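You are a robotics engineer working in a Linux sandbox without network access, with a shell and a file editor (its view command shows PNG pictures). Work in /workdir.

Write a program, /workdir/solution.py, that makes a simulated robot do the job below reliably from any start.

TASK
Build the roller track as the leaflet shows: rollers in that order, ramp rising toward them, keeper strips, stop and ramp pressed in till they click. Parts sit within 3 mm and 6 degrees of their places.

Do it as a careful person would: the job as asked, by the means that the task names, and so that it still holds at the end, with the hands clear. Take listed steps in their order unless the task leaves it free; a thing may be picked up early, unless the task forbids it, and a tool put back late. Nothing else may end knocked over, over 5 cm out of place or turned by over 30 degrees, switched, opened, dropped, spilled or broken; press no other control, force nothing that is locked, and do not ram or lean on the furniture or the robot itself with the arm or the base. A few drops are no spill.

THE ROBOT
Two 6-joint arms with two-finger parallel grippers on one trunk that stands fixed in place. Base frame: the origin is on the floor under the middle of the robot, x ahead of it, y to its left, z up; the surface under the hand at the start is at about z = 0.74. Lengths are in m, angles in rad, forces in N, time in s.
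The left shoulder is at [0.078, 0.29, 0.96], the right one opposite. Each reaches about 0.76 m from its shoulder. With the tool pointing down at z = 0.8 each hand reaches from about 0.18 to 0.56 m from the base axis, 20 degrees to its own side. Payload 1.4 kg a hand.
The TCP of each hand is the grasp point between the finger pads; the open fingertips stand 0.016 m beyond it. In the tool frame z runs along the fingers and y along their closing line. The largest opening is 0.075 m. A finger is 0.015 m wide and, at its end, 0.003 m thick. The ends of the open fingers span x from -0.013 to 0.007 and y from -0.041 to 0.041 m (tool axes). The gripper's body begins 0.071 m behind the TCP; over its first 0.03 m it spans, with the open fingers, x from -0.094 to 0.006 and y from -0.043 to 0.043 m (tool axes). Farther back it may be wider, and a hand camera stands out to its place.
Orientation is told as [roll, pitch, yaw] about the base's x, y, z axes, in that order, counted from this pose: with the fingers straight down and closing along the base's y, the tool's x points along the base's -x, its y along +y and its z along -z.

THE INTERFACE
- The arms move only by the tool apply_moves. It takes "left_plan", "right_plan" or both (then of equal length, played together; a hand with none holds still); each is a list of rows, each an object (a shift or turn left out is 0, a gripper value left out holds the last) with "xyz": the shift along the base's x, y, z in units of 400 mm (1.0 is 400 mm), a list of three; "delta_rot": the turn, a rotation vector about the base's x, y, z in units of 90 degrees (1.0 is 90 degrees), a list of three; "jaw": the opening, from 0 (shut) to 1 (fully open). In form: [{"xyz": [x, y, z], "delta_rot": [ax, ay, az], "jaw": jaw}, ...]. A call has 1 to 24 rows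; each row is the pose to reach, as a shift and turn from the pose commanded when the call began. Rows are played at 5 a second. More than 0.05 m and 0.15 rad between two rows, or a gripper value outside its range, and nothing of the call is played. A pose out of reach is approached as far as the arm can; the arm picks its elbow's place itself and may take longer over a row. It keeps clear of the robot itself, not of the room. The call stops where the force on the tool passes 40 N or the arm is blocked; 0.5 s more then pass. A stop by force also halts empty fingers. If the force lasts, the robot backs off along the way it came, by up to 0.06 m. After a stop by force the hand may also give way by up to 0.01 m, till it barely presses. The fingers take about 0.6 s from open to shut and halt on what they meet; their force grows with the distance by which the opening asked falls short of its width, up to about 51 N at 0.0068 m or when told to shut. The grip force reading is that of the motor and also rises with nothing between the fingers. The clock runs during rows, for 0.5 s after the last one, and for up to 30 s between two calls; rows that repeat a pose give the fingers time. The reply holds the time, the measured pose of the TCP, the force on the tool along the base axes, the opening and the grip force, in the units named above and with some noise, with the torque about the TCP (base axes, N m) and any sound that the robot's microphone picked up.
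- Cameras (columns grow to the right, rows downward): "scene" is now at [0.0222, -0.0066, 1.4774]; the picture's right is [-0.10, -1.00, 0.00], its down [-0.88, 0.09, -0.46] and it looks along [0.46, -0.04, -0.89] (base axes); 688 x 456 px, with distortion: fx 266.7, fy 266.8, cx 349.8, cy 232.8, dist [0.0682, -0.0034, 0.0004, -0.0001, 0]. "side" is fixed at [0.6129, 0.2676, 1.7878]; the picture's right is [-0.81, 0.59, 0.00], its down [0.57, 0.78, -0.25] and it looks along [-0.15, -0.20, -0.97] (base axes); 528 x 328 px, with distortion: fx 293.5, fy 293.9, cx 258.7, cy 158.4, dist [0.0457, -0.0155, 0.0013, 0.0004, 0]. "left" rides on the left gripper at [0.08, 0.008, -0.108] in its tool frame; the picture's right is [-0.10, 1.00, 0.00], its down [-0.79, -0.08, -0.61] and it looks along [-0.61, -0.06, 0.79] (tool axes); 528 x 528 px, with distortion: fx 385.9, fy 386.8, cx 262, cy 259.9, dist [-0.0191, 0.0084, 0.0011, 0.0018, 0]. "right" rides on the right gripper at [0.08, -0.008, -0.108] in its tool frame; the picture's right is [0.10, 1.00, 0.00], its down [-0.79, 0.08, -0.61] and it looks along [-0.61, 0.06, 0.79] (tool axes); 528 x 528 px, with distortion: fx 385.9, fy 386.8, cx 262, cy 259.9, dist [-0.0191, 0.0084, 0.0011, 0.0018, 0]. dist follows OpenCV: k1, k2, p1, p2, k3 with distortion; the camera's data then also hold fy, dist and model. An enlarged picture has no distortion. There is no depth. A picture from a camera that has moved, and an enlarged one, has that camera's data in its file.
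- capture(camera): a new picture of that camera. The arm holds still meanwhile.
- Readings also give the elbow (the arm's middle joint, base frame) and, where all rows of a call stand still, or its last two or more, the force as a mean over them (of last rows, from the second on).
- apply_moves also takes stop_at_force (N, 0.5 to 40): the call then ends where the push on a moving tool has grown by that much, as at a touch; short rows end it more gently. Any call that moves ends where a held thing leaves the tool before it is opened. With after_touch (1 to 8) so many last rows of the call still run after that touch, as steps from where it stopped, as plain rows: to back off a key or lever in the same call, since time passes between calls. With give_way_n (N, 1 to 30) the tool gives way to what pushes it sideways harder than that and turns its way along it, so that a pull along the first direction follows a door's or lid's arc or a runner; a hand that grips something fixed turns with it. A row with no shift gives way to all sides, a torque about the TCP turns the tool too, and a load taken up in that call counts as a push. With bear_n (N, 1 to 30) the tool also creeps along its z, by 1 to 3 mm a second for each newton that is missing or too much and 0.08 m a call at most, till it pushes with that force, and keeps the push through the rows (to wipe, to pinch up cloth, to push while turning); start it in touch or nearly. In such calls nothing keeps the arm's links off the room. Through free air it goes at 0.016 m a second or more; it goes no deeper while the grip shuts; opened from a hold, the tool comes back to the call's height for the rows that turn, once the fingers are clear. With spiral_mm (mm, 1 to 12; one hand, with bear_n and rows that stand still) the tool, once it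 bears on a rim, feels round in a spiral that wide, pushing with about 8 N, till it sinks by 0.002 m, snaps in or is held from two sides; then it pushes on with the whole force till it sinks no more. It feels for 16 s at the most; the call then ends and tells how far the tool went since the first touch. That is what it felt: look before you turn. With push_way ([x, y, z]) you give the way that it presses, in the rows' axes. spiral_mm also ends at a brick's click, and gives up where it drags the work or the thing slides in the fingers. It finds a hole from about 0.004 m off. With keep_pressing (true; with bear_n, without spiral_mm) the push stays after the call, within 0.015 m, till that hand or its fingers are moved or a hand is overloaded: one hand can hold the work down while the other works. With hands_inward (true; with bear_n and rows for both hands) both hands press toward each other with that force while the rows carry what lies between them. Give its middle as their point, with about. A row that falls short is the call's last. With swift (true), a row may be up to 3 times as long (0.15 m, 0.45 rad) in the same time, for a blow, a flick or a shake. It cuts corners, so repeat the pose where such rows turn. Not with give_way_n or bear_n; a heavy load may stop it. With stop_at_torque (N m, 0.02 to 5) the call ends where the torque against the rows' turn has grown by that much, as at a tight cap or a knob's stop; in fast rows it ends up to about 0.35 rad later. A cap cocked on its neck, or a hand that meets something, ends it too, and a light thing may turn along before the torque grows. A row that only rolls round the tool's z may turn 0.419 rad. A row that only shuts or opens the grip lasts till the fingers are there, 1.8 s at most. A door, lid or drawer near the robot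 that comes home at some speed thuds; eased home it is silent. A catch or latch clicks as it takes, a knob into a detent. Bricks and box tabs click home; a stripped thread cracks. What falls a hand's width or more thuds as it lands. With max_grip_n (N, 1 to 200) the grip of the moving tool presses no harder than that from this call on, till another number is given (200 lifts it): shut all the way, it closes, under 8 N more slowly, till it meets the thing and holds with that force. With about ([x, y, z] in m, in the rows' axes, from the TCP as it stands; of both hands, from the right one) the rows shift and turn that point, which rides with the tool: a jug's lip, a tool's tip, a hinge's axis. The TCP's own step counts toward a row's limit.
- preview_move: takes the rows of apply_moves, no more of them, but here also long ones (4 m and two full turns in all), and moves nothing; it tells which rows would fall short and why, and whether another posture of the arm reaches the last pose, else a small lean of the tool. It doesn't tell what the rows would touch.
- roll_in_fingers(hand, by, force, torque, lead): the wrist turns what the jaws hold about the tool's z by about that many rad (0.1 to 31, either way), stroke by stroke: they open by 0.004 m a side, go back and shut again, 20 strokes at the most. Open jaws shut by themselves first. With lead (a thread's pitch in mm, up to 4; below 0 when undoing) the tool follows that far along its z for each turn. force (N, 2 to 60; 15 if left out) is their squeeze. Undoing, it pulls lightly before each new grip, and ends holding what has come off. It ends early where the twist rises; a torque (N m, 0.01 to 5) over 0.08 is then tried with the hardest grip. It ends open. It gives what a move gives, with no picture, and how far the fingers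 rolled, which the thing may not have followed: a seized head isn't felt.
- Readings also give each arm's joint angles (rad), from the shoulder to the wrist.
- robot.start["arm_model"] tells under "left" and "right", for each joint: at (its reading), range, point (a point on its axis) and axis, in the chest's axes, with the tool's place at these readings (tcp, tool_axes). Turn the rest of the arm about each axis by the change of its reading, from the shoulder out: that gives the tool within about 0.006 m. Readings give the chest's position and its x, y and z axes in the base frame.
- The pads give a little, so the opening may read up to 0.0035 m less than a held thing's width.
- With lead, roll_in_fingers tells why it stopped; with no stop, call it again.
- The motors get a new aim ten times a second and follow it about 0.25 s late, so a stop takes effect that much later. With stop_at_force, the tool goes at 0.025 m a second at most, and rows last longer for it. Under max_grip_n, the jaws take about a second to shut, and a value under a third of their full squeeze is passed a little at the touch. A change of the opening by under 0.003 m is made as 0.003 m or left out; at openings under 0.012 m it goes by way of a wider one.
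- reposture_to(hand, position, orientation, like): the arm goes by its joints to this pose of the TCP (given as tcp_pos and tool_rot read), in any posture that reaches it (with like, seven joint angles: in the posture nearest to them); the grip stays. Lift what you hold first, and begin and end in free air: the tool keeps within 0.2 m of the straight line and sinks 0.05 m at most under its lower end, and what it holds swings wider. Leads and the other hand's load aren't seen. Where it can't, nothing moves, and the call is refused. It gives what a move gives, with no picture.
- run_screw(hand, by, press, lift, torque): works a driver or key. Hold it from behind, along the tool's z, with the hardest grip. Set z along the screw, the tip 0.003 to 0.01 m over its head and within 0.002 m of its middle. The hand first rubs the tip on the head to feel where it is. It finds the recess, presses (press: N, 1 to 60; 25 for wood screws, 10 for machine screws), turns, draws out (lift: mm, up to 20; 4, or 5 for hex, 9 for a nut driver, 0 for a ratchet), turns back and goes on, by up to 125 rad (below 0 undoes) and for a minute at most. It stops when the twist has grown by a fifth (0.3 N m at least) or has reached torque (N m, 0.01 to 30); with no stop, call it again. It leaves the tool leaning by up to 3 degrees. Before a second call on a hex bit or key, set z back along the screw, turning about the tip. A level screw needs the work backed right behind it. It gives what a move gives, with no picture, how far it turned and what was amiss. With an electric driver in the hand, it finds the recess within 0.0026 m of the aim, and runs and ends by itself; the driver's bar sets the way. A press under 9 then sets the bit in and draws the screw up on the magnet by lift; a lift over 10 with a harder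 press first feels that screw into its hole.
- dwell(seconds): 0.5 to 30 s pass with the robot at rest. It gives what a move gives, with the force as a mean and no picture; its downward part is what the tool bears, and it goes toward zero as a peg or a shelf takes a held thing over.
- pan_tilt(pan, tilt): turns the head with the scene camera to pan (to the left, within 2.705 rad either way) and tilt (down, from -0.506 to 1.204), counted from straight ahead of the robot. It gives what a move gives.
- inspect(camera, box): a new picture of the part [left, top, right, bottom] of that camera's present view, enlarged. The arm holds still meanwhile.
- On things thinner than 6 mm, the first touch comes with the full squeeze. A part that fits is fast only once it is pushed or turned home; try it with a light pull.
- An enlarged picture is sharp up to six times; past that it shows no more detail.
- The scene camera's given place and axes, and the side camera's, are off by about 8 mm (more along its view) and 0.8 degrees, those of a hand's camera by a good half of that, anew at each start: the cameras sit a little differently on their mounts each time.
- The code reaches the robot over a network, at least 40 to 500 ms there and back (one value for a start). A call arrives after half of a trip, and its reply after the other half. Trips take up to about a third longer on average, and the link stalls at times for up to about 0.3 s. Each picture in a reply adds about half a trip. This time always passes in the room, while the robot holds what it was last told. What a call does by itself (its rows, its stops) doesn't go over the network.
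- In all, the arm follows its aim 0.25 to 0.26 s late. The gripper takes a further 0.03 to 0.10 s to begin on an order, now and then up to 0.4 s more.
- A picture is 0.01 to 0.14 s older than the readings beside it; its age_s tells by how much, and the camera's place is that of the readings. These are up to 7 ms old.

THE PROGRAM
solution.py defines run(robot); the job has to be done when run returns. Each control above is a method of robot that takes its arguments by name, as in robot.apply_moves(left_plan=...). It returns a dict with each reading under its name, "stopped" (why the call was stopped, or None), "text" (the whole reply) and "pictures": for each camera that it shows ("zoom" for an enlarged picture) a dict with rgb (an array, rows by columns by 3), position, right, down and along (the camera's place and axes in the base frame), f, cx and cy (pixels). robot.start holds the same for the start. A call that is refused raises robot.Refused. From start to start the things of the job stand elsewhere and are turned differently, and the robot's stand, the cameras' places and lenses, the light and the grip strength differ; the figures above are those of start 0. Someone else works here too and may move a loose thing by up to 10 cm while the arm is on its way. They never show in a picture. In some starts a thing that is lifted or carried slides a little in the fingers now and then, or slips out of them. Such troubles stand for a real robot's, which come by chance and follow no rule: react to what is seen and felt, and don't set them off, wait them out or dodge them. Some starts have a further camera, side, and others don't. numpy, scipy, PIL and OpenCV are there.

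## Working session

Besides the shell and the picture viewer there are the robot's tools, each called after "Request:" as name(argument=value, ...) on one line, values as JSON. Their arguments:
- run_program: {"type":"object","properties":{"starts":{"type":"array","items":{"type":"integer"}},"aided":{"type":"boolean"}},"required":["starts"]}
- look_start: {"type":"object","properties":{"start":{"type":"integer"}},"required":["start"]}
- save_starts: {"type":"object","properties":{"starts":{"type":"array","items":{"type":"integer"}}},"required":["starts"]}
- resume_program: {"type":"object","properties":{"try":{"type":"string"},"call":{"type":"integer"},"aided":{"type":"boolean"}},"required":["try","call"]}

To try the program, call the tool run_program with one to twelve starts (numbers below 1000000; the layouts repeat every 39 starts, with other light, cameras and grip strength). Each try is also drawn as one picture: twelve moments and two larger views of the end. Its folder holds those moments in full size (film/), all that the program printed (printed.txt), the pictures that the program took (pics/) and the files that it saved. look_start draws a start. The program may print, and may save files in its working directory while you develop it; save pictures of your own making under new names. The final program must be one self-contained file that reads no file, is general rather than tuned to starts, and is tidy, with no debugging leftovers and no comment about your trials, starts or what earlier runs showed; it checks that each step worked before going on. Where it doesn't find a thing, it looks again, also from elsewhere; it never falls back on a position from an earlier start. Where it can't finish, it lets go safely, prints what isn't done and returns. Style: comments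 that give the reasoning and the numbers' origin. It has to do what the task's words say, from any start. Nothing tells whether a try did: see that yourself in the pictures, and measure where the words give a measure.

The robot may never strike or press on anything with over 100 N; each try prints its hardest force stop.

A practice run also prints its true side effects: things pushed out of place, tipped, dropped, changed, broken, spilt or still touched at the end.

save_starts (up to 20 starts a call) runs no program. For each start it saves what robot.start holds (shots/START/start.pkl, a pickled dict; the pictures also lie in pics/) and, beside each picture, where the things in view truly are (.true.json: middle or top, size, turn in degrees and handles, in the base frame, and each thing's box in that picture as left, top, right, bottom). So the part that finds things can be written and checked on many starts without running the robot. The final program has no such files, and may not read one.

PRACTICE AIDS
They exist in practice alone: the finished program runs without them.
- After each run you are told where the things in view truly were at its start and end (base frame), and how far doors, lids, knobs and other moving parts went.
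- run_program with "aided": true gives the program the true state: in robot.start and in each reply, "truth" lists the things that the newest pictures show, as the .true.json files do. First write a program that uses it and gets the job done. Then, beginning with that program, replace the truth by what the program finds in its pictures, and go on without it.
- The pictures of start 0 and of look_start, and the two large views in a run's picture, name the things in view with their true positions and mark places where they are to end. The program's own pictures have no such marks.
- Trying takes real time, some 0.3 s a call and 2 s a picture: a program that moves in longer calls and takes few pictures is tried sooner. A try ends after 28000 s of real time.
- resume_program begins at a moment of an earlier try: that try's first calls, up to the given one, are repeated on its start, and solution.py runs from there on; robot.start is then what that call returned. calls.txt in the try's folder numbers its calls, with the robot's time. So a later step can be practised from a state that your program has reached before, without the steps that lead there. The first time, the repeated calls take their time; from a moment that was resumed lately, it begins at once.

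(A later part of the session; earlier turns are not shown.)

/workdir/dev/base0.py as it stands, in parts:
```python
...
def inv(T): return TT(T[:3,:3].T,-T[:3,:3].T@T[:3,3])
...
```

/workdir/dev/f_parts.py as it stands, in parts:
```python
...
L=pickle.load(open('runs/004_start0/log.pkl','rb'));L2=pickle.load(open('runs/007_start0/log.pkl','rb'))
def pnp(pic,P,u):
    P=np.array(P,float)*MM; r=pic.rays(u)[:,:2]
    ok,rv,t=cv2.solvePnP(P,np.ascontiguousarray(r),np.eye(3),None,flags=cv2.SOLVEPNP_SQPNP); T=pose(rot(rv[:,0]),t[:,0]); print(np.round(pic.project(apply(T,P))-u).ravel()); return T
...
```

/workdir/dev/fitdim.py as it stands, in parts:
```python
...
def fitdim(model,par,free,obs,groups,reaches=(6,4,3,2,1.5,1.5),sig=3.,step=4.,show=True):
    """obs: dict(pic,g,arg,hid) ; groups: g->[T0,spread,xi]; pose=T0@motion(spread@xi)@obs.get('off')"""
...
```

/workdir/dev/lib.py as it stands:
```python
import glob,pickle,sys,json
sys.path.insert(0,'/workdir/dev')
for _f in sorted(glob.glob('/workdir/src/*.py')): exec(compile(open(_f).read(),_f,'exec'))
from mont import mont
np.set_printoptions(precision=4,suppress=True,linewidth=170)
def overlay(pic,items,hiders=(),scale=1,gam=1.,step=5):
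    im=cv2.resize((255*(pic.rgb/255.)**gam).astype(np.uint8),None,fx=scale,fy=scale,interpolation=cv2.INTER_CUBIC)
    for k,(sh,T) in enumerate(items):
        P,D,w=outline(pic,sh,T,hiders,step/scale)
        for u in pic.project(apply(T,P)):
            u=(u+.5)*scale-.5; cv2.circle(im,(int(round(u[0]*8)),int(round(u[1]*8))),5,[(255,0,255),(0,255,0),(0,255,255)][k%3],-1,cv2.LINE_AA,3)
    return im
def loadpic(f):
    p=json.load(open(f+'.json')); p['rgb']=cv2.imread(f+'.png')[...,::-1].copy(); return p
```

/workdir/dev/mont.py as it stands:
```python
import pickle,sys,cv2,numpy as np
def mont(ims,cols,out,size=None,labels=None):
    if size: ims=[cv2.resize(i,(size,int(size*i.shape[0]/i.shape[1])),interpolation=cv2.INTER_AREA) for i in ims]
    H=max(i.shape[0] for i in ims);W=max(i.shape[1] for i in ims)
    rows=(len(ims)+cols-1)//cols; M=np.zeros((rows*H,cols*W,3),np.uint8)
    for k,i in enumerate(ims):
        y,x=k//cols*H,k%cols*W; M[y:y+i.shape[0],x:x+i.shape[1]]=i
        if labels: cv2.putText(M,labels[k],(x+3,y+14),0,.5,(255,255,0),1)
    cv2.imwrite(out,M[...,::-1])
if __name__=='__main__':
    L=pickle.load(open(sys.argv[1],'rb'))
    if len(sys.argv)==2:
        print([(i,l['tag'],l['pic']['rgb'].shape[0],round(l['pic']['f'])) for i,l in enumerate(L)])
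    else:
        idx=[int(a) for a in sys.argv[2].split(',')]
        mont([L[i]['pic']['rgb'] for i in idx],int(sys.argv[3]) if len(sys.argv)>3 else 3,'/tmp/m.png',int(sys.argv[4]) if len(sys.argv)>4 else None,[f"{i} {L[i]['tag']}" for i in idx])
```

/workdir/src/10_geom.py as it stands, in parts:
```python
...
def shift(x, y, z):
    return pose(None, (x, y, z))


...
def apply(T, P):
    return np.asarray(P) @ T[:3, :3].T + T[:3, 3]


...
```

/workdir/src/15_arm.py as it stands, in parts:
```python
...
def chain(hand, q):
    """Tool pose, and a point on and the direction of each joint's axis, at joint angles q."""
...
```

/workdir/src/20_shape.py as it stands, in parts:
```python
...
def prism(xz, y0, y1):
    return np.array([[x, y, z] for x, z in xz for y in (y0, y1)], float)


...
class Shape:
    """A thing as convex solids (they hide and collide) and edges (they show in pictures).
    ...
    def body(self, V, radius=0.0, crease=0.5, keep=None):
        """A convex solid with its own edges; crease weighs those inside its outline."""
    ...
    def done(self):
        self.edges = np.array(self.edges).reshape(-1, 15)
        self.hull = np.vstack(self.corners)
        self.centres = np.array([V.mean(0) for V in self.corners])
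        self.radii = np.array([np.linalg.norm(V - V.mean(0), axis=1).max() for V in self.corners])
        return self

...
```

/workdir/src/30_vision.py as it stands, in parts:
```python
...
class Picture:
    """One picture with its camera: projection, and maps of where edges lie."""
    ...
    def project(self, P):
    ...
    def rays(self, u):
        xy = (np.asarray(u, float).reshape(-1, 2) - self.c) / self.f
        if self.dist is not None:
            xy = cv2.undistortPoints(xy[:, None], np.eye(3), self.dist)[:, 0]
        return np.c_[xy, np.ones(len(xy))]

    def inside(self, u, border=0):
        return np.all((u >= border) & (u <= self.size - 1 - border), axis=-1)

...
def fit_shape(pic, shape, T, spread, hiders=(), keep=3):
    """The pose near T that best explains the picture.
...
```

Request:
run_program(starts=[1,3,7,11,21,28,29,32,36,37])

```text
start 1: the program ran to its end; ended at 148 s after 47 calls; force stops 0; side effects: none; picture: runs/009_start1/film.png
truly, at the start (base frame, m): track channel middle [0.456, -0.059, 0.756], turned -94.0 degrees; plain roller middle [0.406, 0.285, 0.763], turned 0.0 degrees; brake roller middle [0.472, -0.385, 0.763], turned 0.0 degrees; plain roller middle [0.537, 0.285, 0.763], turned 0.0 degrees; plain roller middle [0.604, 0.285, 0.763], turned 0.0 degrees; brake roller middle [0.603, -0.385, 0.763], turned 0.0 degrees; plain roller middle [0.537, -0.385, 0.763], turned 0.0 degrees; plain roller middle [0.405, -0.385, 0.763], turned 0.0 degrees; entry roller middle [0.471, 0.285, 0.763], turned 0.0 degrees; keeper strip middle [0.591, 0.085, 0.763], turned -90.0 degrees; keeper strip middle [0.689, 0.038, 0.748], turned -119.0 degrees; keeper strip middle [0.578, -0.129, 0.763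], turned -85.0 degrees; keeper strip middle [0.649, -0.282, 0.747], turned -163.0 degrees; carton stop middle [0.326, -0.267, 0.751], turned -178.0 degrees; entry ramp middle [0.337, -0.135, 0.755], turned -79.0 degrees
truly, at the end (base frame, m): track channel middle [0.456, -0.059, 0.756], turned -94.0 degrees; plain roller middle [0.406, 0.285, 0.763], turned 0.0 degrees; brake roller middle [0.472, -0.385, 0.763], turned 0.0 degrees; plain roller middle [0.537, 0.285, 0.763], turned 0.0 degrees; plain roller middle [0.604, 0.285, 0.763], turned 0.0 degrees; brake roller middle [0.603, -0.385, 0.763], turned 0.0 degrees; plain roller middle [0.537, -0.385, 0.763], turned 0.0 degrees; plain roller middle [0.405, -0.385, 0.763], turned 0.0 degrees; entry roller middle [0.471, 0.285, 0.763], turned 0.0 degrees; keeper strip middle [0.591, 0.085, 0.763], turned -90.0 degrees; keeper strip middle [0.689, 0.038, 0.748], turned -119.0 degrees; keeper strip middle [0.578, -0.129, 0.763], turned -85.0 degrees; keeper strip middle [0.649, -0.282, 0.747], turned -163.0 degrees; carton stop middle [0.326, -0.267, 0.751], turned -178.0 degrees; entry ramp middle [0.337, -0.135, 0.755], turned -79.0 degrees

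start 3: the program ran to its end; ended at 141 s after 47 calls; force stops 0; side effects: none; picture: runs/009_start3/film.png
truly, at the start (base frame, m): track channel middle [0.456, 0.031, 0.756], turned -95.0 degrees; plain roller middle [0.356, 0.385, 0.763], turned 0.0 degrees; brake roller middle [0.422, -0.285, 0.763], turned 0.0 degrees; plain roller middle [0.487, 0.385, 0.763], turned 0.0 degrees; plain roller middle [0.554, 0.385, 0.763], turned 0.0 degrees; brake roller middle [0.553, -0.285, 0.763], turned 0.0 degrees; plain roller middle [0.487, -0.285, 0.763], turned 0.0 degrees; plain roller middle [0.355, -0.285, 0.763], turned 0.0 degrees; entry roller middle [0.421, 0.385, 0.763], turned 0.0 degrees; keeper strip middle [0.289, 0.083, 0.745], turned -174.0 degrees; keeper strip middle [0.62, 0.368, 0.745], turned 106.0 degrees; keeper strip middle [0.54, -0.085, 0.763], turned -90.0 degrees; keeper strip middle [0.655, -0.111, 0.745], turned -74.0 degrees; carton stop middle [0.344, 0.026, 0.751], turned -147.0 degrees; entry ramp middle [0.648, 0.13, 0.755], turned -35.0 degrees
truly, at the end (base frame, m): track channel middle [0.456, 0.031, 0.756], turned -95.0 degrees; plain roller middle [0.356, 0.385, 0.763], turned 0.0 degrees; brake roller middle [0.422, -0.285, 0.763], turned 0.0 degrees; plain roller middle [0.487, 0.385, 0.763], turned 0.0 degrees; plain roller middle [0.554, 0.385, 0.763], turned 0.0 degrees; brake roller middle [0.553, -0.285, 0.763], turned 0.0 degrees; plain roller middle [0.487, -0.285, 0.763], turned 0.0 degrees; plain roller middle [0.355, -0.285, 0.763], turned 0.0 degrees; entry roller middle [0.421, 0.385, 0.763], turned 0.0 degrees; keeper strip middle [0.289, 0.083, 0.745], turned -174.0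 degrees; keeper strip middle [0.62, 0.368, 0.745], turned 106.0 degrees; keeper strip middle [0.54, -0.085, 0.763], turned -90.0 degrees; keeper strip middle [0.655, -0.111, 0.745], turned -74.0 degrees; carton stop middle [0.344, 0.026, 0.751], turned -147.0 degrees; entry ramp middle [0.648, 0.13, 0.755], turned -35.0 degrees; leaflet middle [0.808, 0.28, 0.873], turned -90.0 degrees

start 7: the program ran to its end; ended at 156 s after 47 calls; force stops 0; side effects: none; picture: runs/009_start7/film.png
truly, at the start (base frame, m): track channel middle [0.5, 0.077, 0.756], turned -91.0 degrees; plain roller middle [0.406, 0.385, 0.763], turned 0.0 degrees; brake roller middle [0.472, -0.285, 0.763], turned 0.0 degrees; plain roller middle [0.537, 0.385, 0.763], turned 0.0 degrees; plain roller middle [0.604, 0.385, 0.763], turned 0.0 degrees; brake roller middle [0.603, -0.285, 0.763], turned 0.0 degrees; plain roller middle [0.537, -0.285, 0.763], turned 0.0 degrees; plain roller middle [0.405, -0.285, 0.763], turned 0.0 degrees; entry roller middle [0.471, 0.385, 0.763], turned 0.0 degrees; keeper strip middle [0.71, 0.081, 0.745], turned -103.0 degrees; keeper strip middle [0.639, 0.185, 0.763], turned -90.0 degrees; keeper strip middle [0.695, -0.297, 0.745], turned 77.0 degrees; keeper strip middle [0.639, -0.085, 0.763], turned -90.0 degrees; carton stop middle [0.504, -0.376, 0.751], turned 29.0 degrees; entry ramp middle [0.386, 0.257, 0.755], turned 57.0 degrees
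truly, at the end (base frame, m): track channel middle [0.5, 0.077, 0.756], turned -91.0 degrees; plain roller middle [0.406, 0.385, 0.763], turned 0.0 degrees; brake roller middle [0.472, -0.285, 0.763], turned 0.0 degrees; plain roller middle [0.537, 0.385, 0.763], turned 0.0 degrees; plain roller middle [0.604, 0.385, 0.763], turned 0.0 degrees; brake roller middle [0.603, -0.285, 0.763], turned 0.0 degrees; plain roller middle [0.537, -0.285, 0.763], turned 0.0 degrees; plain roller middle [0.405, -0.285, 0.763], turned 0.0 degrees; entry roller middle [0.471, 0.385, 0.763], turned 0.0 degrees; keeper strip middle [0.71, 0.081, 0.745], turned -103.0 degrees; keeper strip middle [0.639, 0.185, 0.763], turned -90.0 degrees; keeper strip middle [0.695, -0.297, 0.745], turned 77.0 degrees; keeper strip middle [0.639, -0.085, 0.763], turned -90.0 degrees; carton stop middle [0.504, -0.376, 0.751], turned 29.0 degrees; entry ramp middle [0.386, 0.257, 0.755], turned 57.0 degrees; track layout card middle [0.873, -0.18, 0.873], turned -88.0 degrees

start 11: the program ran to its end; ended at 152 s after 47 calls; force stops 0; side effects: none; picture: runs/009_start11/film.png
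truly, at the start (base frame, m): track channel middle [0.397, -0.083, 0.756], turned -94.0 degrees; plain roller middle [0.306, 0.285, 0.763], turned 0.0 degrees; brake roller middle [0.372, -0.385, 0.763], turned 0.0 degrees; plain roller middle [0.437, 0.285, 0.763], turned 0.0 degrees; plain roller middle [0.504, 0.285, 0.763], turned 0.0 degrees; brake roller middle [0.503, -0.385, 0.763], turned 0.0 degrees; plain roller middle [0.437, -0.385, 0.763], turned 0.0 degrees; plain roller middle [0.305, -0.385, 0.763], turned 0.0 degrees; entry roller middle [0.371, 0.285, 0.763], turned 0.0 degrees; keeper strip middle [0.491, 0.085, 0.763], turned -90.0 degrees; keeper strip middle [0.621, 0.191, 0.745], turned 111.0 degrees; keeper strip middle [0.453, -0.147, 0.747], turned -95.0 degrees; keeper strip middle [0.556, -0.36, 0.747], turned 94.0 degrees; carton stop middle [0.265, -0.212, 0.751], turned -62.0 degrees; entry ramp middle [0.261, 0.022, 0.755], turned -74.0 degrees
truly, at the end (base frame, m): track channel middle [0.397, -0.083, 0.756], turned -94.0 degrees; plain roller middle [0.306, 0.285, 0.763], turned 0.0 degrees; brake roller middle [0.372, -0.385, 0.763], turned 0.0 degrees; plain roller middle [0.437, 0.285, 0.763], turned 0.0 degrees; plain roller middle [0.504, 0.285, 0.763], turned 0.0 degrees; brake roller middle [0.503, -0.385, 0.763], turned 0.0 degrees; plain roller middle [0.437, -0.385, 0.763], turned 0.0 degrees; plain roller middle [0.305, -0.385, 0.763], turned 0.0 degrees; entry roller middle [0.371, 0.285, 0.763], turned 0.0 degrees; keeper strip middle [0.491, 0.085, 0.763], turned -90.0 degrees; keeper strip middle [0.621, 0.191, 0.745], turned 111.0 degrees; keeper strip middle [0.453, -0.147, 0.747], turned -95.0 degrees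; keeper strip middle [0.556, -0.36, 0.747], turned 94.0 degrees; carton stop middle [0.265, -0.212, 0.751], turned -62.0 degrees; entry ramp middle [0.261, 0.022, 0.755], turned -74.0 degrees; track layout card middle [0.746, -0.296, 0.873], turned -77.0 degrees

start 21: the program ran to its end; ended at 145 s after 47 calls; force stops 0; side effects: none; picture: runs/009_start21/film.png
truly, at the start (base frame, m): track channel middle [0.39, -0.081, 0.756], turned -91.0 degrees; plain roller middle [0.306, 0.285, 0.763], turned 0.0 degrees; brake roller middle [0.372, -0.385, 0.763], turned 0.0 degrees; plain roller middle [0.437, 0.285, 0.763], turned 0.0 degrees; plain roller middle [0.504, 0.285, 0.763], turned 0.0 degrees; brake roller middle [0.503, -0.385, 0.763], turned 0.0 degrees; plain roller middle [0.437, -0.385, 0.763], turned 0.0 degrees; plain roller middle [0.305, -0.385, 0.763], turned 0.0 degrees; entry roller middle [0.371, 0.285, 0.763], turned 0.0 degrees; keeper strip middle [0.453, 0.124, 0.745], turned 90.0 degrees; keeper strip middle [0.601, 0.049, 0.745], turned 95.0 degrees; keeper strip middle [0.222, -0.253, 0.745], turned -93.0 degrees; keeper strip middle [0.568, -0.113, 0.747], turned 115.0 degrees; carton stop middle [0.28, -0.084, 0.751], turned -25.0 degrees; entry ramp middle [0.615, 0.224, 0.755], turned 84.0 degrees
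truly, at the end (base frame, m): track channel middle [0.39, -0.081, 0.756], turned -91.0 degrees; plain roller middle [0.306, 0.285, 0.763], turned 0.0 degrees; brake roller middle [0.372, -0.385, 0.763], turned 0.0 degrees; plain roller middle [0.437, 0.285, 0.763], turned 0.0 degrees; plain roller middle [0.504, 0.285, 0.763], turned 0.0 degrees; brake roller middle [0.503, -0.385, 0.763], turned 0.0 degrees; plain roller middle [0.437, -0.385, 0.763], turned 0.0 degrees; plain roller middle [0.305, -0.385, 0.763], turned 0.0 degrees; entry roller middle [0.371, 0.285, 0.763], turned 0.0 degrees; keeper strip middle [0.453, 0.124, 0.745], turned 90.0 degrees; keeper strip middle [0.601, 0.049, 0.745], turned 95.0 degrees; keeper strip middle [0.222, -0.253, 0.745], turned -93.0 degrees; keeper strip middle [0.568, -0.113, 0.747], turned 115.0 degrees; carton stop middle [0.28, -0.084, 0.751], turned -25.0 degrees; entry ramp middle [0.615, 0.224, 0.755], turned 84.0 degrees; leaflet middle [0.771, 0.128, 0.873], turned -94.0 degrees

start 28: the program ran to its end; ended at 143 s after 47 calls; force stops 0; side effects: none; picture: runs/009_start28/film.png
truly, at the start (base frame, m): track channel middle [0.395, 0.05, 0.756], turned -90.0 degrees; plain roller middle [0.306, 0.385, 0.763], turned 0.0 degrees; brake roller middle [0.372, -0.285, 0.763], turned 0.0 degrees; plain roller middle [0.437, 0.385, 0.763], turned 0.0 degrees; plain roller middle [0.504, 0.385, 0.763], turned 0.0 degrees; brake roller middle [0.503, -0.285, 0.763], turned 0.0 degrees; plain roller middle [0.437, -0.285, 0.763], turned 0.0 degrees; plain roller middle [0.305, -0.285, 0.763], turned 0.0 degrees; entry roller middle [0.371, 0.385, 0.763], turned 0.0 degrees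; keeper strip middle [0.597, 0.338, 0.745], turned 98.0 degrees; keeper strip middle [0.539, 0.185, 0.763], turned -90.0 degrees; keeper strip middle [0.283, -0.002, 0.745], turned 91.0 degrees; keeper strip middle [0.514, -0.044, 0.756], turned -121.0 degrees; carton stop middle [0.337, -0.432, 0.751], turned -83.0 degrees; entry ramp middle [0.251, 0.223, 0.755], turned 97.0 degrees
truly, at the end (base frame, m): track channel middle [0.395, 0.05, 0.756], turned -90.0 degrees; plain roller middle [0.306, 0.385, 0.763], turned 0.0 degrees; brake roller middle [0.372, -0.285, 0.763], turned 0.0 degrees; plain roller middle [0.437, 0.385, 0.763], turned 0.0 degrees; plain roller middle [0.504, 0.385, 0.763], turned 0.0 degrees; brake roller middle [0.503, -0.285, 0.763], turned 0.0 degrees; plain roller middle [0.437, -0.285, 0.763], turned 0.0 degrees; plain roller middle [0.305, -0.285, 0.763], turned 0.0 degrees; entry roller middle [0.371, 0.385, 0.763], turned 0.0 degrees; keeper strip middle [0.597, 0.338, 0.745], turned 98.0 degrees; keeper strip middle [0.539, 0.185, 0.763], turned -90.0 degrees; keeper strip middle [0.283, -0.002, 0.745], turned 91.0 degrees; keeper strip middle [0.514, -0.044, 0.756], turned -121.0 degrees; carton stop middle [0.337, -0.432, 0.751], turned -83.0 degrees; entry ramp middle [0.251, 0.223, 0.755], turned 97.0 degrees; leaflet middle [0.757, 0.261, 0.873], turned -91.0 degrees

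start 29: the program ran to its end; ended at 146 s after 47 calls; force stops 0; side effects: none; picture: runs/009_start29/film.png
truly, at the start (base frame, m): track channel middle [0.492, -0.151, 0.756], turned -83.0 degrees; plain roller middle [0.406, 0.235, 0.763], turned 0.0 degrees; brake roller middle [0.472, -0.435, 0.763], turned 0.0 degrees; plain roller middle [0.537, 0.235, 0.763], turned 0.0 degrees; plain roller middle [0.604, 0.235, 0.763], turned 0.0 degrees; brake roller middle [0.603, -0.435, 0.763], turned 0.0 degrees; plain roller middle [0.537, -0.435, 0.763], turned 0.0 degrees; plain roller middle [0.405, -0.435, 0.763], turned 0.0 degrees; entry roller middle [0.471, 0.235, 0.763], turned 0.0 degrees; keeper strip middle [0.309, 0.126, 0.745], turned -100.0 degrees; keeper strip middle [0.539, 0.183, 0.747], turned -176.0 degrees; keeper strip middle [0.59, -0.235, 0.763], turned -90.0 degrees; keeper strip middle [0.638, -0.235, 0.763], turned -90.0 degrees; carton stop middle [0.33, -0.292, 0.751], turned 177.0 degrees; entry ramp middle [0.598, -0.097, 0.755], turned -176.0 degrees
truly, at the end (base frame, m): track channel middle [0.492, -0.151, 0.756], turned -83.0 degrees; plain roller middle [0.406, 0.235, 0.763], turned 0.0 degrees; brake roller middle [0.472, -0.435, 0.763], turned 0.0 degrees; plain roller middle [0.537, 0.235, 0.763], turned 0.0 degrees; plain roller middle [0.604, 0.235, 0.763], turned 0.0 degrees; brake roller middle [0.603, -0.435, 0.763], turned 0.0 degrees; plain roller middle [0.537, -0.435, 0.763], turned 0.0 degrees; plain roller middle [0.405, -0.435, 0.763], turned 0.0 degrees; entry roller middle [0.471, 0.235, 0.763], turned 0.0 degrees; keeper strip middle [0.309, 0.126, 0.745], turned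 -100.0 degrees; keeper strip middle [0.539, 0.183, 0.747], turned -176.0 degrees; keeper strip middle [0.59, -0.235, 0.763], turned -90.0 degrees; keeper strip middle [0.638, -0.235, 0.763], turned -90.0 degrees; carton stop middle [0.33, -0.292, 0.751], turned 177.0 degrees; entry ramp middle [0.598, -0.097, 0.755], turned -176.0 degrees; leaflet middle [0.83, 0.226, 0.873], turned -87.0 degrees

start 32: the program ran to its end; ended at 142 s after 47 calls; force stops 0; side effects: none; picture: runs/009_start32/film.png
truly, at the start (base frame, m): track channel middle [0.465, -0.082, 0.756], turned -95.0 degrees; plain roller middle [0.406, 0.235, 0.763], turned 0.0 degrees; brake roller middle [0.472, -0.435, 0.763], turned 0.0 degrees; plain roller middle [0.537, 0.235, 0.763], turned 0.0 degrees; plain roller middle [0.604, 0.235, 0.763], turned 0.0 degrees; brake roller middle [0.603, -0.435, 0.763], turned 0.0 degrees; plain roller middle [0.537, -0.435, 0.763], turned 0.0 degrees; plain roller middle [0.405, -0.435, 0.763], turned 0.0 degrees; entry roller middle [0.471, 0.235, 0.763], turned 0.0 degrees; keeper strip middle [0.557, -0.012, 0.747], turned -88.0 degrees; keeper strip middle [0.709, 0.12, 0.745], turned -98.0 degrees; keeper strip middle [0.628, -0.26, 0.763], turned 69.0 degrees; keeper strip middle [0.717, -0.225, 0.745], turned 79.0 degrees; carton stop middle [0.346, 0.012, 0.751], turned 20.0 degrees; entry ramp middle [0.35, 0.326, 0.755], turned 159.0 degrees
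truly, at the end (base frame, m): track channel middle [0.465, -0.082, 0.756], turned -95.0 degrees; plain roller middle [0.406, 0.235, 0.763], turned 0.0 degrees; brake roller middle [0.472, -0.435, 0.763], turned 0.0 degrees; plain roller middle [0.537, 0.235, 0.763], turned 0.0 degrees; plain roller middle [0.604, 0.235, 0.763], turned 0.0 degrees; brake roller middle [0.603, -0.435, 0.763], turned 0.0 degrees; plain roller middle [0.537, -0.435, 0.763], turned 0.0 degrees; plain roller middle [0.405, -0.435, 0.763], turned 0.0 degrees; entry roller middle [0.471, 0.235, 0.763], turned 0.0 degrees; keeper strip middle [0.557, -0.012, 0.747], turned -88.0 degrees; keeper strip middle [0.709, 0.12, 0.745], turned -98.0 degrees; keeper strip middle [0.628, -0.26, 0.763], turned 69.0 degrees; keeper strip middle [0.717, -0.225, 0.745], turned 79.0 degrees; carton stop middle [0.346, 0.012, 0.751], turned 20.0 degrees; entry ramp middle [0.35, 0.326, 0.755], turned 159.0 degrees

start 36: the program ran to its end; ended at 139 s after 47 calls; force stops 0; side effects: none; picture: runs/009_start36/film.png
truly, at the start (base frame, m): track channel middle [0.494, -0.15, 0.756], turned -90.0 degrees; plain roller middle [0.406, 0.185, 0.763], turned 0.0 degrees; brake roller middle [0.472, -0.485, 0.763], turned 0.0 degrees; plain roller middle [0.537, 0.185, 0.763], turned 0.0 degrees; plain roller middle [0.604, 0.185, 0.763], turned 0.0 degrees; brake roller middle [0.603, -0.485, 0.763], turned 0.0 degrees; plain roller middle [0.537, -0.485, 0.763], turned 0.0 degrees; plain roller middle [0.405, -0.485, 0.763], turned 0.0 degrees; entry roller middle [0.471, 0.185, 0.763], turned 0.0 degrees; keeper strip middle [0.488, 0.126, 0.745], turned 180.0 degrees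; keeper strip middle [0.649, -0.002, 0.749], turned -173.0 degrees; keeper strip middle [0.735, -0.189, 0.745], turned -86.0 degrees; keeper strip middle [0.366, -0.28, 0.745], turned 72.0 degrees; carton stop middle [0.374, -0.575, 0.751], turned 59.0 degrees; entry ramp middle [0.421, 0.308, 0.755], turned 36.0 degrees
truly, at the end (base frame, m): track channel middle [0.494, -0.15, 0.756], turned -90.0 degrees; plain roller middle [0.406, 0.185, 0.763], turned 0.0 degrees; brake roller middle [0.472, -0.485, 0.763], turned 0.0 degrees; plain roller middle [0.537, 0.185, 0.763], turned 0.0 degrees; plain roller middle [0.604, 0.185, 0.763], turned 0.0 degrees; brake roller middle [0.603, -0.485, 0.763], turned 0.0 degrees; plain roller middle [0.537, -0.485, 0.763], turned 0.0 degrees; plain roller middle [0.405, -0.485, 0.763], turned 0.0 degrees; entry roller middle [0.471, 0.185, 0.763], turned 0.0 degrees; keeper strip middle [0.488, 0.126, 0.745], turned 180.0 degrees; keeper strip middle [0.649, -0.002, 0.749], turned -173.0 degrees; keeper strip middle [0.735, -0.189, 0.745], turned -86.0 degrees; keeper strip middle [0.366, -0.28, 0.745], turned 72.0 degrees; carton stop middle [0.374, -0.575, 0.751], turned 59.0 degrees; entry ramp middle [0.421, 0.308, 0.755], turned 36.0 degrees

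start 37: the program ran to its end; ended at 147 s after 47 calls; force stops 0; side effects: none; picture: runs/009_start37/film.png
truly, at the start (base frame, m): track channel middle [0.365, 0.041, 0.756], turned -91.0 degrees; plain roller middle [0.256, 0.335, 0.763], turned 0.0 degrees; brake roller middle [0.322, -0.335, 0.763], turned 0.0 degrees; plain roller middle [0.387, 0.335, 0.763], turned 0.0 degrees; plain roller middle [0.454, 0.335, 0.763], turned 0.0 degrees; brake roller middle [0.453, -0.335, 0.763], turned 0.0 degrees; plain roller middle [0.387, -0.335, 0.763], turned 0.0 degrees; plain roller middle [0.255, -0.335, 0.763], turned 0.0 degrees; entry roller middle [0.321, 0.335, 0.763], turned 0.0 degrees; keeper strip middle [0.253, 0.084, 0.745], turned -111.0 degrees; keeper strip middle [0.532, 0.276, 0.747], turned 85.0 degrees; keeper strip middle [0.404, -0.286, 0.747], turned 0.0 degrees; keeper strip middle [0.488, -0.135, 0.763], turned -90.0 degrees; carton stop middle [0.4, -0.43, 0.751], turned 146.0 degrees; entry ramp middle [0.278, 0.249, 0.755], turned 51.0 degrees; track layout card middle [0.765, -0.227, 0.873], turned -90.0 degrees
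truly, at the end (base frame, m): track channel middle [0.365, 0.041, 0.756], turned -91.0 degrees; plain roller middle [0.256, 0.335, 0.763], turned 0.0 degrees; brake roller middle [0.322, -0.335, 0.763], turned 0.0 degrees; plain roller middle [0.387, 0.335, 0.763], turned 0.0 degrees; plain roller middle [0.454, 0.335, 0.763], turned 0.0 degrees; brake roller middle [0.453, -0.335, 0.763], turned 0.0 degrees; plain roller middle [0.387, -0.335, 0.763], turned 0.0 degrees; plain roller middle [0.255, -0.335, 0.763], turned 0.0 degrees; entry roller middle [0.321, 0.335, 0.763], turned 0.0 degrees; keeper strip middle [0.253, 0.084, 0.745], turned -111.0 degrees; keeper strip middle [0.532, 0.276, 0.747], turned 85.0 degrees; keeper strip middle [0.404, -0.286, 0.747], turned 0.0 degrees; keeper strip middle [0.488, -0.135, 0.763], turned -90.0 degrees; carton stop middle [0.4, -0.43, 0.751], turned 146.0 degrees; entry ramp middle [0.278, 0.249, 0.755], turned 51.0 degrees; track layout card middle [0.765, -0.227, 0.873], turned -90.0 degrees
```

```bash
cd /workdir; cat > dev/t.py <<'E'
exec(open('/workdir/dev/lib.py').read())
R={}
for f in sorted(glob.glob('runs/009_*/ctl.pkl')):
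    h,out=pickle.load(open(f,'rb'))
    for k in dict.fromkeys(o[0] for o in out):
        E=np.array([np.r_[r-q,chain(h,r)[0][:3,3]-chain(h,q)[0][:3,3]] for kk,q,r in out if kk==k]); R.setdefault(k,[]).append(E)
for k,E in R.items():
    E=np.array(E)*1e3; print(k,'mean',np.round(E.mean((0,1)),1),'\n   between',np.round(E.mean(1).std(0),1),'within',np.round(np.sqrt(E.var(1,ddof=1).mean(0)),2))
S=(1,3,7,11,21,28,29,32,36,37)
Ls=[pickle.load(open(f'runs/009_start{s}/log.pkl','rb')) for s in S]
mont([L[7]['pic']['rgb'] for L in Ls]+[Ls[0][0]['pic']['rgb'],Ls[8][0]['pic']['rgb']],3,'/tmp/m.png',500)
E
python3 dev/t.py
```

```text
d1 mean [ 0.5  3.   2.4  0.4 -0.4 -0.4 -1.2 -0.  -1.9] 
   between [0.8 1.1 1.5 1.7 1.5 1.3 0.1 0.5 0.3] within [0.97 2.21 2.52 2.36 1.13 1.63 0.53 0.52 0.99]
d2 mean [ 0.4  1.5  3.1 -0.3  0.   0.5 -1.   0.1 -1.4] 
   between [0.8 1.6 2.2 1.7 1.5 0.7 0.3 0.4 0.4] within [0.95 2.92 3.31 3.07 1.58 1.49 0.89 0.48 1.18]
d3 mean [ 0.6  2.2  2.3 -0.3  0.1 -0.1 -0.9  0.  -1.5] 
   between [0.6 1.2 1.5 1.  1.2 1.3 0.3 0.3 0.3] within [1.2  1.71 2.46 2.69 1.51 2.19 0.49 0.5  0.85]
a1 mean [ -5.2 -13.1  11.1  -7.4  -7.9  -6.6   0.1  -0.1   2.6] 
   between [1.1 1.2 2.4 2.4 1.5 1.9 0.4 1.4 0.5] within [1.55 2.65 4.64 3.49 2.6  2.25 0.63 0.6  0.65]
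a2 mean [ -5.1 -13.   10.4  -5.8  -8.9  -6.7  -0.2  -0.1   2.7] 
   between [0.9 1.1 2.  2.2 1.4 1.8 0.3 1.3 0.3] within [1.28 3.44 5.02 3.95 2.5  2.35 0.48 0.39 0.64]
a3 mean [ -4.1 -14.2  11.9  -5.   -5.1  -5.   -0.6  -0.5   2.8] 
   between [0.9 2.1 3.1 2.2 1.8 1.8 0.4 1.6 0.5] within [1.78 2.87 5.44 3.66 2.39 2.31 0.74 0.93 0.84]
a4 mean [ -5.5 -12.6  10.3  -5.7  -9.5  -7.1  -0.2  -0.    2.6] 
   between [1.3 1.5 2.5 1.8 1.6 2.1 0.3 1.4 0.3] within [1.77 3.52 4.63 3.56 3.3  2.81 0.5  0.43 0.57]
```

View /tmp/m.png

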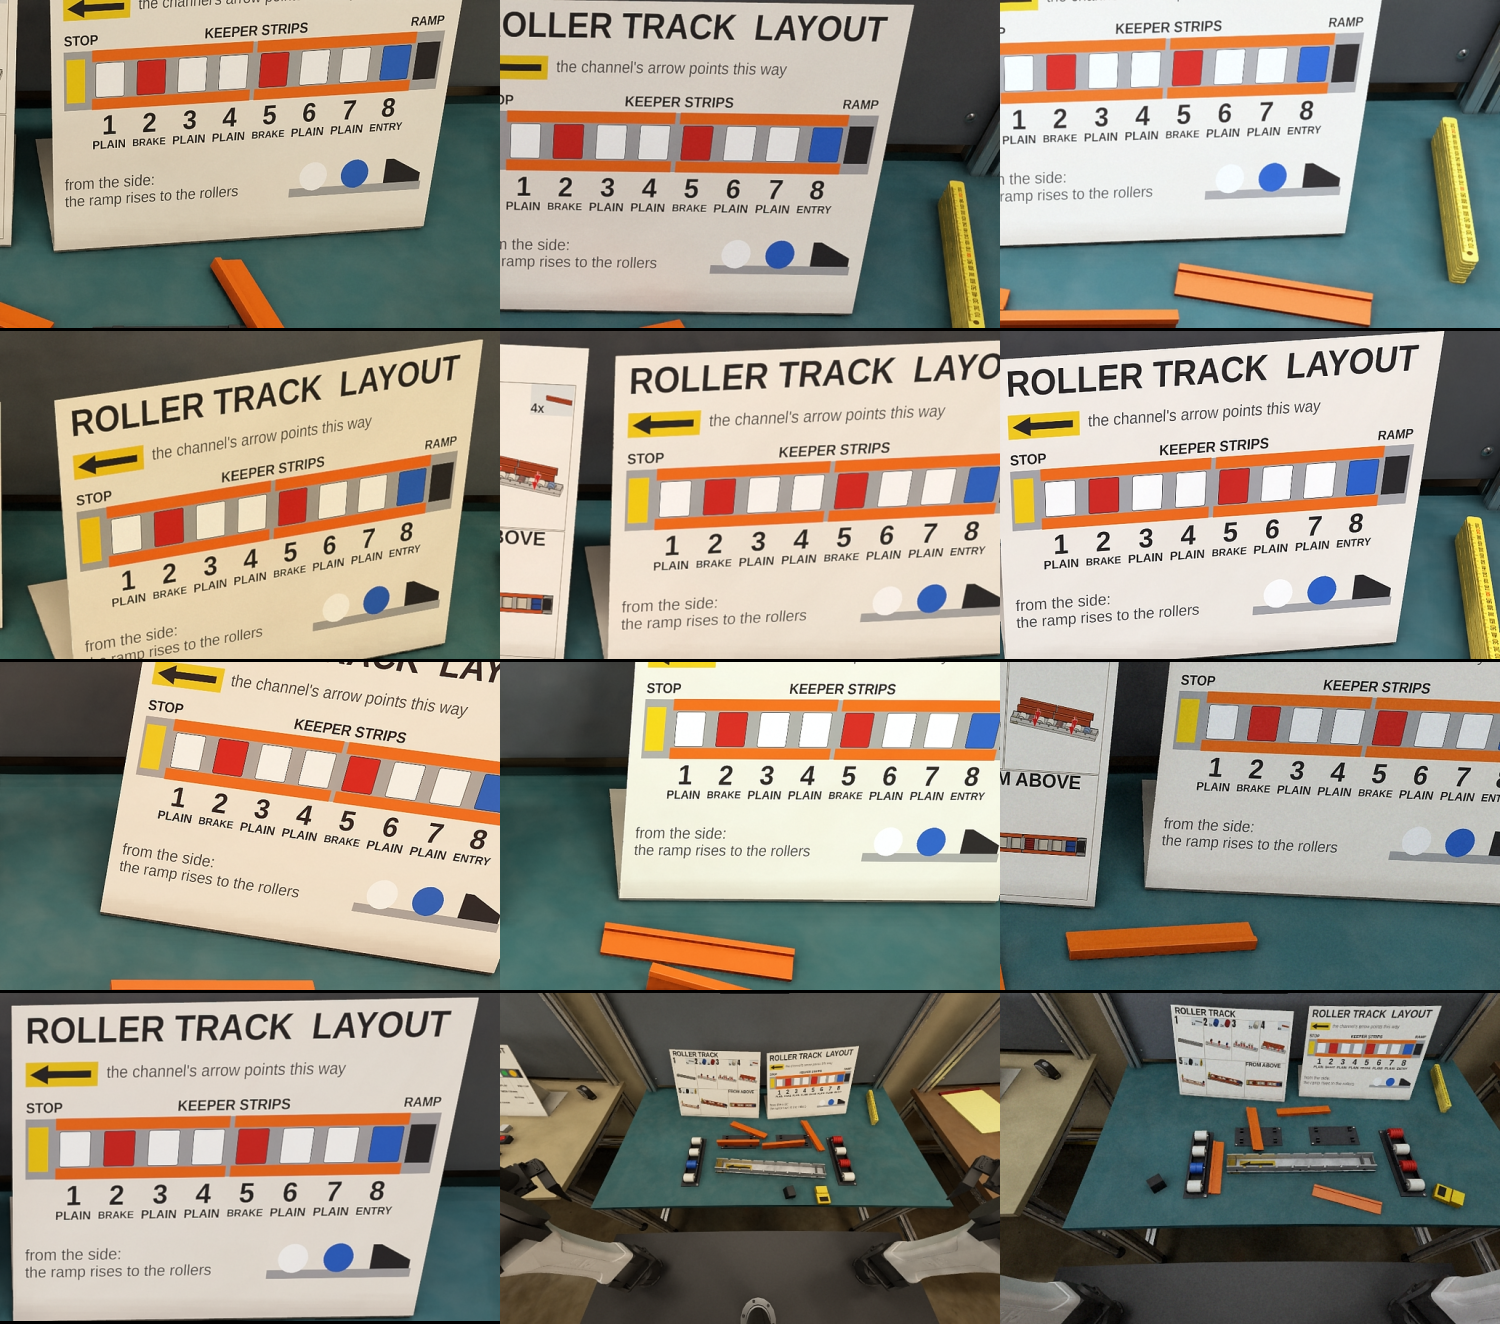

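```bash
cd /workdir
cat > dev/f_rack.py <<'E'
exec(open('/workdir/dev/f_parts.py').read().split("def stop")[0])
def drum(r,y0,y1,n=24,x=0,z=0): return np.array([[x+r*np.cos(a),y,z+r*np.sin(a)] for a in (np.arange(n)+.5)*2*np.pi/n for y in(y0,y1)])
def rack(q):
    s=Shape()
    for x in(-99,-33,33,99): s.body(drum(18.08,-q['rl'],q['rl'],24,x,23),1.,.3)
    s.body(box(-q['px'],q['px'],-q['py'],q['py'],0,q['pz']),1.,.3)
    for k in(1,-1):
        s.body(box(-q['rx'],q['rx'],k*q['y0'],k*q['y1'],q['pz'],q['rz']),0,.5)
    return s.done()
def holder(q):
    s=Shape(); s.body(box(-q['px'],q['px'],-q['py'],q['py'],0,4),1.,.3)
    for x in(-25,25):
        for k in(1,-1):
            for j in (1,-1): s.body(box(x+k*q['c0'],x+k*q['c1'],j*q['y0'],j*q['y1'],4,q['cz']),.7,.5)
    return s.done()
if __name__=='__main__':
    p=Picture(L2[16]['pic'],'r'); p2=Picture(L[33]['pic'],'l')
    T=pnp(p,[(99,-24,23),(33,-24,23),(-33,-24,23),(-99,-24,23),(33,20,41),(-33,20,41),(-99,20,41)],[(88,238),(205,229),(324,221),(451,213),(216,309),(326,303),(448,297)])
    def bp(p,T,u,z):
        r=T[:3,:3].T@p.rays(u)[0]; c=inv(T)[:3,3]; return np.round((c+r*(z*MM-c[2])/r[2])*1e3,1)
    print([bp(p,T,u,4) for u in((42,203),(500,168),(76,218))],[bp(p,T,u,26) for u in((60,235),(484,207),(480,214))])
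    par=dict(rl=20.,px=125.,py=38.,pz=4.,rx=112.,y0=22.,y1=28.,rz=26.)
    def rollers():
        s=Shape()
        for x in(-99,-33,33,99): s.body(drum(18.08,-20,20,24,x,23),1.,.3)
        return s.done()
    f=fit_shape(p,rollers(),T,np.diag([.004]*3+[.05]*3)); print(f.share); T=f.T
    print([bp(p,T,u,4) for u in((42,203),(500,168),(76,218))],[bp(p,T,u,26) for u in((60,235),(484,207),(480,214))])
    ims=[overlay(p,[(rack(par),T)],gam=.6,scale=2)[250:750]]
    Th=inv(p2.told)@shift(.515,.135,.74); c=lambda u,z:bp(p2,Th,u,z)
    print([c(u,4) for u in((433,175),(416,337),(86,354))],[c(u,16) for u in((364,212),(392,212),(364,222),(362,241),(362,249),(358,330),(358,338),(110,345),(112,353),(90,260))])
    Ls=pickle.load(open('runs/009_start36/log.pkl','rb')); ims.append(cv2.resize((255*(Ls[5]['pic']['rgb']/255.)**.6).astype(np.uint8),None,fx=1.5,fy=1.5))
    mont(ims,1,'/tmp/m.png')
E
python3 dev/f_rack.py
```

```text
[ 1. -0. -1.  1.  1. -0.  1. -1. -1.  0.  1.  0. -2.  0.]
[array([127.9, -36.6,   4. ]), array([-124.8,  -35.6,    4. ]), array([112. , -24.9,   4. ])] [array([113. , -29.3,  26. ]), array([-113.2,  -27.8,   26. ]), array([-112.1,  -23.7,   26. ])]
0.5617092126096557
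[array([128.1, -37.2,   4. ]), array([-127. ,  -36.4,    4. ]), array([111.6, -26.2,   4. ])] [array([113.1, -28. ,  26. ]), array([-114.6,  -26.3,   26. ]), array([-113.4,  -22.5,   26. ])]
[array([-35.9,  75.9,   4. ]), array([49.4, 73.8,  4. ]), array([ 44.5, -97.5,   4. ])] [array([-27.5,  45.3,  16. ]), array([-26.4,  57.1,  16. ]), array([-22.9,  45.3,  16. ]), array([-14. ,  44.5,  16. ]), array([-10.1,  44.6,  16. ]), array([33.5, 42.9, 16. ]), array([38.3, 42.9, 16. ]), array([ 31.3, -78.9,  16. ]), array([ 36.3, -79.1,  16. ]), array([-15.9, -76. ,  16. ])]
```

View /tmp/m.png

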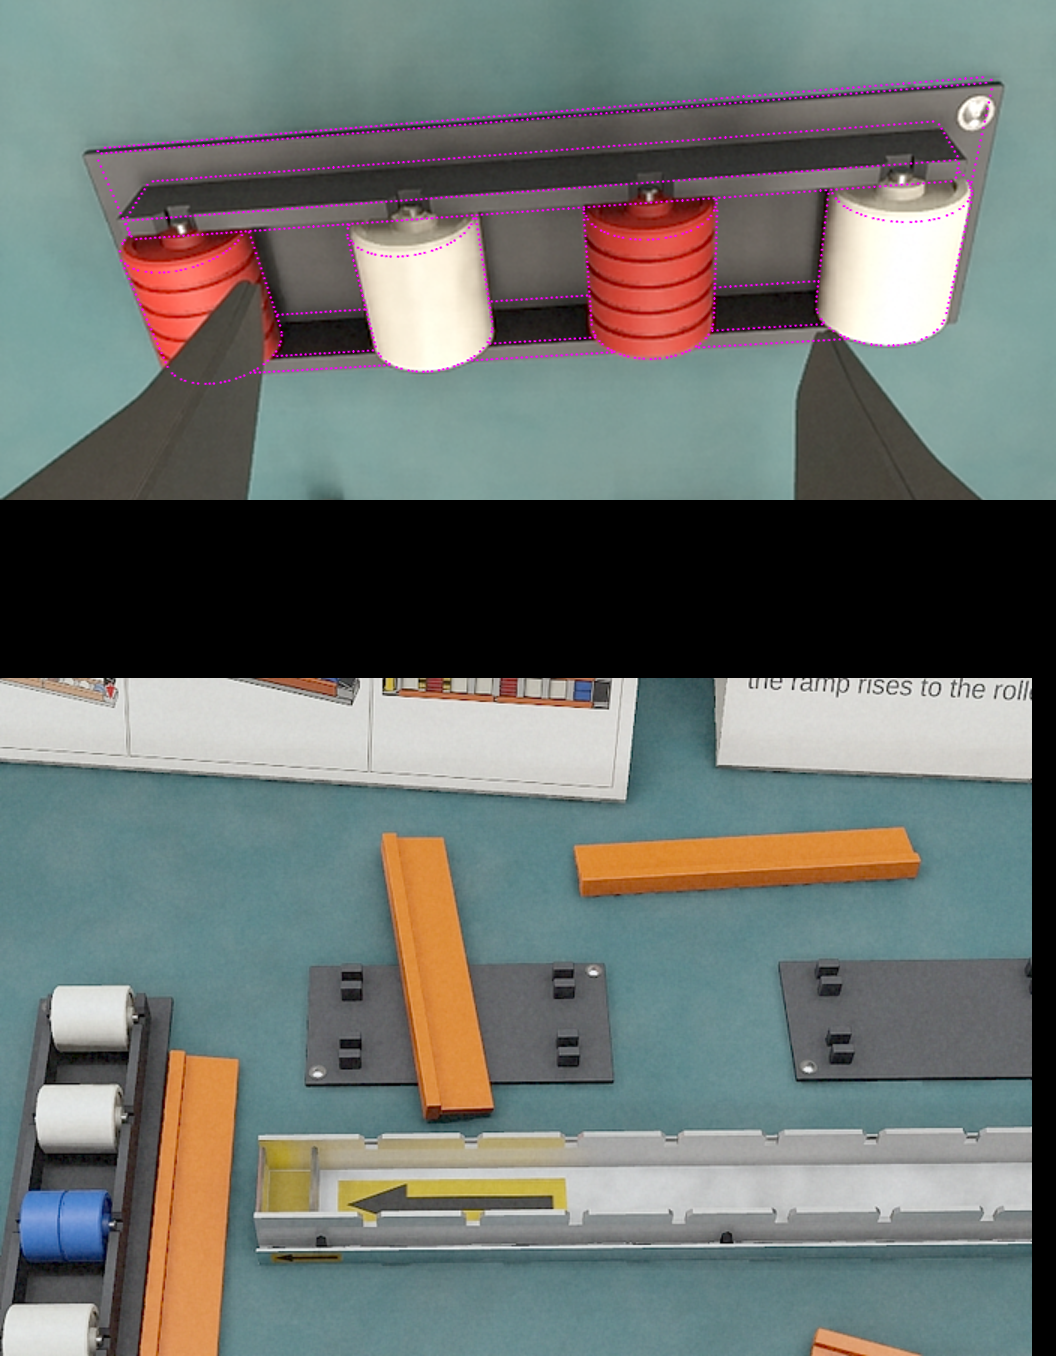

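```bash
cd /workdir && cat > dev/t.py <<'E'
exec(open('/workdir/dev/f_rack.py').read().split("if __name__")[0])
exec(open('/workdir/dev/layouts.py').read().split("if __name__")[0])
exec(open('/workdir/dev/f_parts.py').read().split("S=np.diag")[1].split('\n',1)[1].split("if __name__")[0])
XY={1:(.1,-.05),3:(.05,.05),7:(.1,.05),11:(0,-.05),21:(0,-.05),28:(0,.05),29:(.1,-.1),32:(.1,-.1),36:(.1,-.15),37:(-.05,0)}
pr=dict(rl=20.,px=128.,py=37.,pz=4.,rx=114.,y0=22.,y1=28.,rz=26.); ph=dict(px=43.,py=86.,c0=3.,c1=8.,y0=55.,y1=67.,cz=16.)
O={0:[],1:[]};G={0:{},1:{}}
for s,(x0,y0) in XY.items():
    Ls=pickle.load(open(f'runs/009_start{s}/log.pkl','rb'))
    for i in range(1,7):
        p=Picture(Ls[i]['pic'],'scene')
        for m,(sh,x,y) in enumerate(((rack(pr),.4045,.335),(holder(ph),.515,.135))):
            for k in(1,-1):
                T=inv(p.told)@shift(x+x0,y0+k*y,.74)
                if p.inside(p.project(apply(T,sh.hull)),10).all():
                    f=fit_shape(p,sh,T,np.diag([.015,.015,.012,.015,.015,.015]))
                    if f.share>.4: G[m][s,i,k]=[f.T,np.diag([.005,.005,.01,.015,.015,.015])]; O[m].append(dict(pic=p,g=(s,i,k)))
        p._nearest=None
p=Picture(L2[16]['pic'],'r'); T=pnp(p,[(99,-24,23),(33,-24,23),(-33,-24,23),(-99,-24,23),(33,20,41),(-33,20,41),(-99,20,41)],[(88,238),(205,229),(324,221),(451,213),(216,309),(326,303),(448,297)])
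G[0]['h']=[T,S]; O[0].append(dict(pic=p,g='h',k=1.5))
p2=Picture(L[33]['pic'],'l'); G[1]['h']=[fit_shape(p2,holder(ph),inv(p2.told)@shift(.522,.124,.74),np.diag([.005]*3+[.04]*3)).T,S]; O[1].append(dict(pic=p2,g='h',k=1.5))
print(len(O[0]),len(O[1]))
pr=fitdim(rack,pr,list(pr),O[0],G[0],reaches=(3,2,2,1.5)); ph=fitdim(holder,ph,list(ph),O[1],G[1],reaches=(3,2,2,1.5))
ims=[overlay(p,[(rack(pr),O[0][-1]['T'])],gam=.6,scale=2)[250:750],overlay(p2,[(holder(ph),O[1][-1]['T'])],gam=.6,scale=2)[250:750]]
# ramp again
ps=[Picture(l['pic'],'r') for l in (L[25],L[27],L[29])]
Ts=[pnp(ps[0],[(14.5,-21.5,0),(14.5,21.5,0),(-14.5,-21.5,0),(14.5,-21.5,28),(14.5,21.5,28),(-14.5,-21.5,41)],[(45,156),(86,434),(65,76),(272,141),(287,423),(348,58)]),
        pnp(ps[1],[(14.5,-21.5,0),(14.5,21.5,0),(14.5,-21.5,28),(14.5,21.5,28),(-14.5,-21.5,41),(-14.5,21.5,41)],[(127,502),(411,492),(98,355),(413,343),(104,168),(402,153)]),
        pnp(ps[2],[(14.5,21.5,0),(14.5,-21.5,28),(14.5,21.5,28),(-14.5,21.5,0),(-14.5,21.5,41),(-14.5,-21.5,41)],[(527,325),(187,445),(350,224),(508,226),(283,88),(133,322)])]
def ramp(q):
    s=Shape(); s.body(prism([(-q['x'],0),(q['x'],0),(q['x'],q['z0']),(-q['x'],q['z1'])],-21.6,21.6),q['r'],.05); return s.done()
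obs=[dict(pic=p,g=i,k=1.5) for i,p in enumerate(ps)]; GG={i:[T,S] for i,T in enumerate(Ts)}
par=dict(x=14.5,z0=29.,z1=41.,r=.8); par=fitdim(ramp,par,list(par),obs,GG,reaches=(12,8,6,4,3,2)); ims.append(np.hstack([overlay(o['pic'],[(ramp(par),o['T'])],gam=.6) for o in obs[::2]])[:500])
mont(ims,1,'/tmp/m.png')
E
python3 dev/t.py
```

```text
[ 1. -0. -1.  1.  1. -0.  1. -1. -1.  0.  1.  0. -2.  0.]
3 29
rl=18.42(0.11) px=129.55(0.15) py=38.58(0.10) pz=0.28(0.17) rx=114.72(0.19) y0=22.15(0.07) y1=27.62(0.08) rz=21.84(0.18)
med res 0.24 share [0.56 0.59 0.71 0.79]
px=43.66(0.03) py=86.89(0.09) c0=3.15(0.03) c1=9.53(0.03) y0=55.19(0.06) y1=67.15(0.07) cz=15.29(0.05)
med res 0.16 share [0.68 0.71 0.78 0.89]
[ 4. -1.  3.  3. -1. -1. -3. -0. -4.  1.  1. -1.]
[-1.  2. -0.  1.  2.  1. -1. -0.  3. -2. -2. -2.]
[-0. -2.  2.  7.  2. -5.  1.  5. -6.  2.  2. -8.]
x=14.42(0.10) z0=31.39(0.09) z1=42.72(0.18) r=1.20(0.29)
med res 0.96 share [0.12 0.12 0.13 0.18]
```

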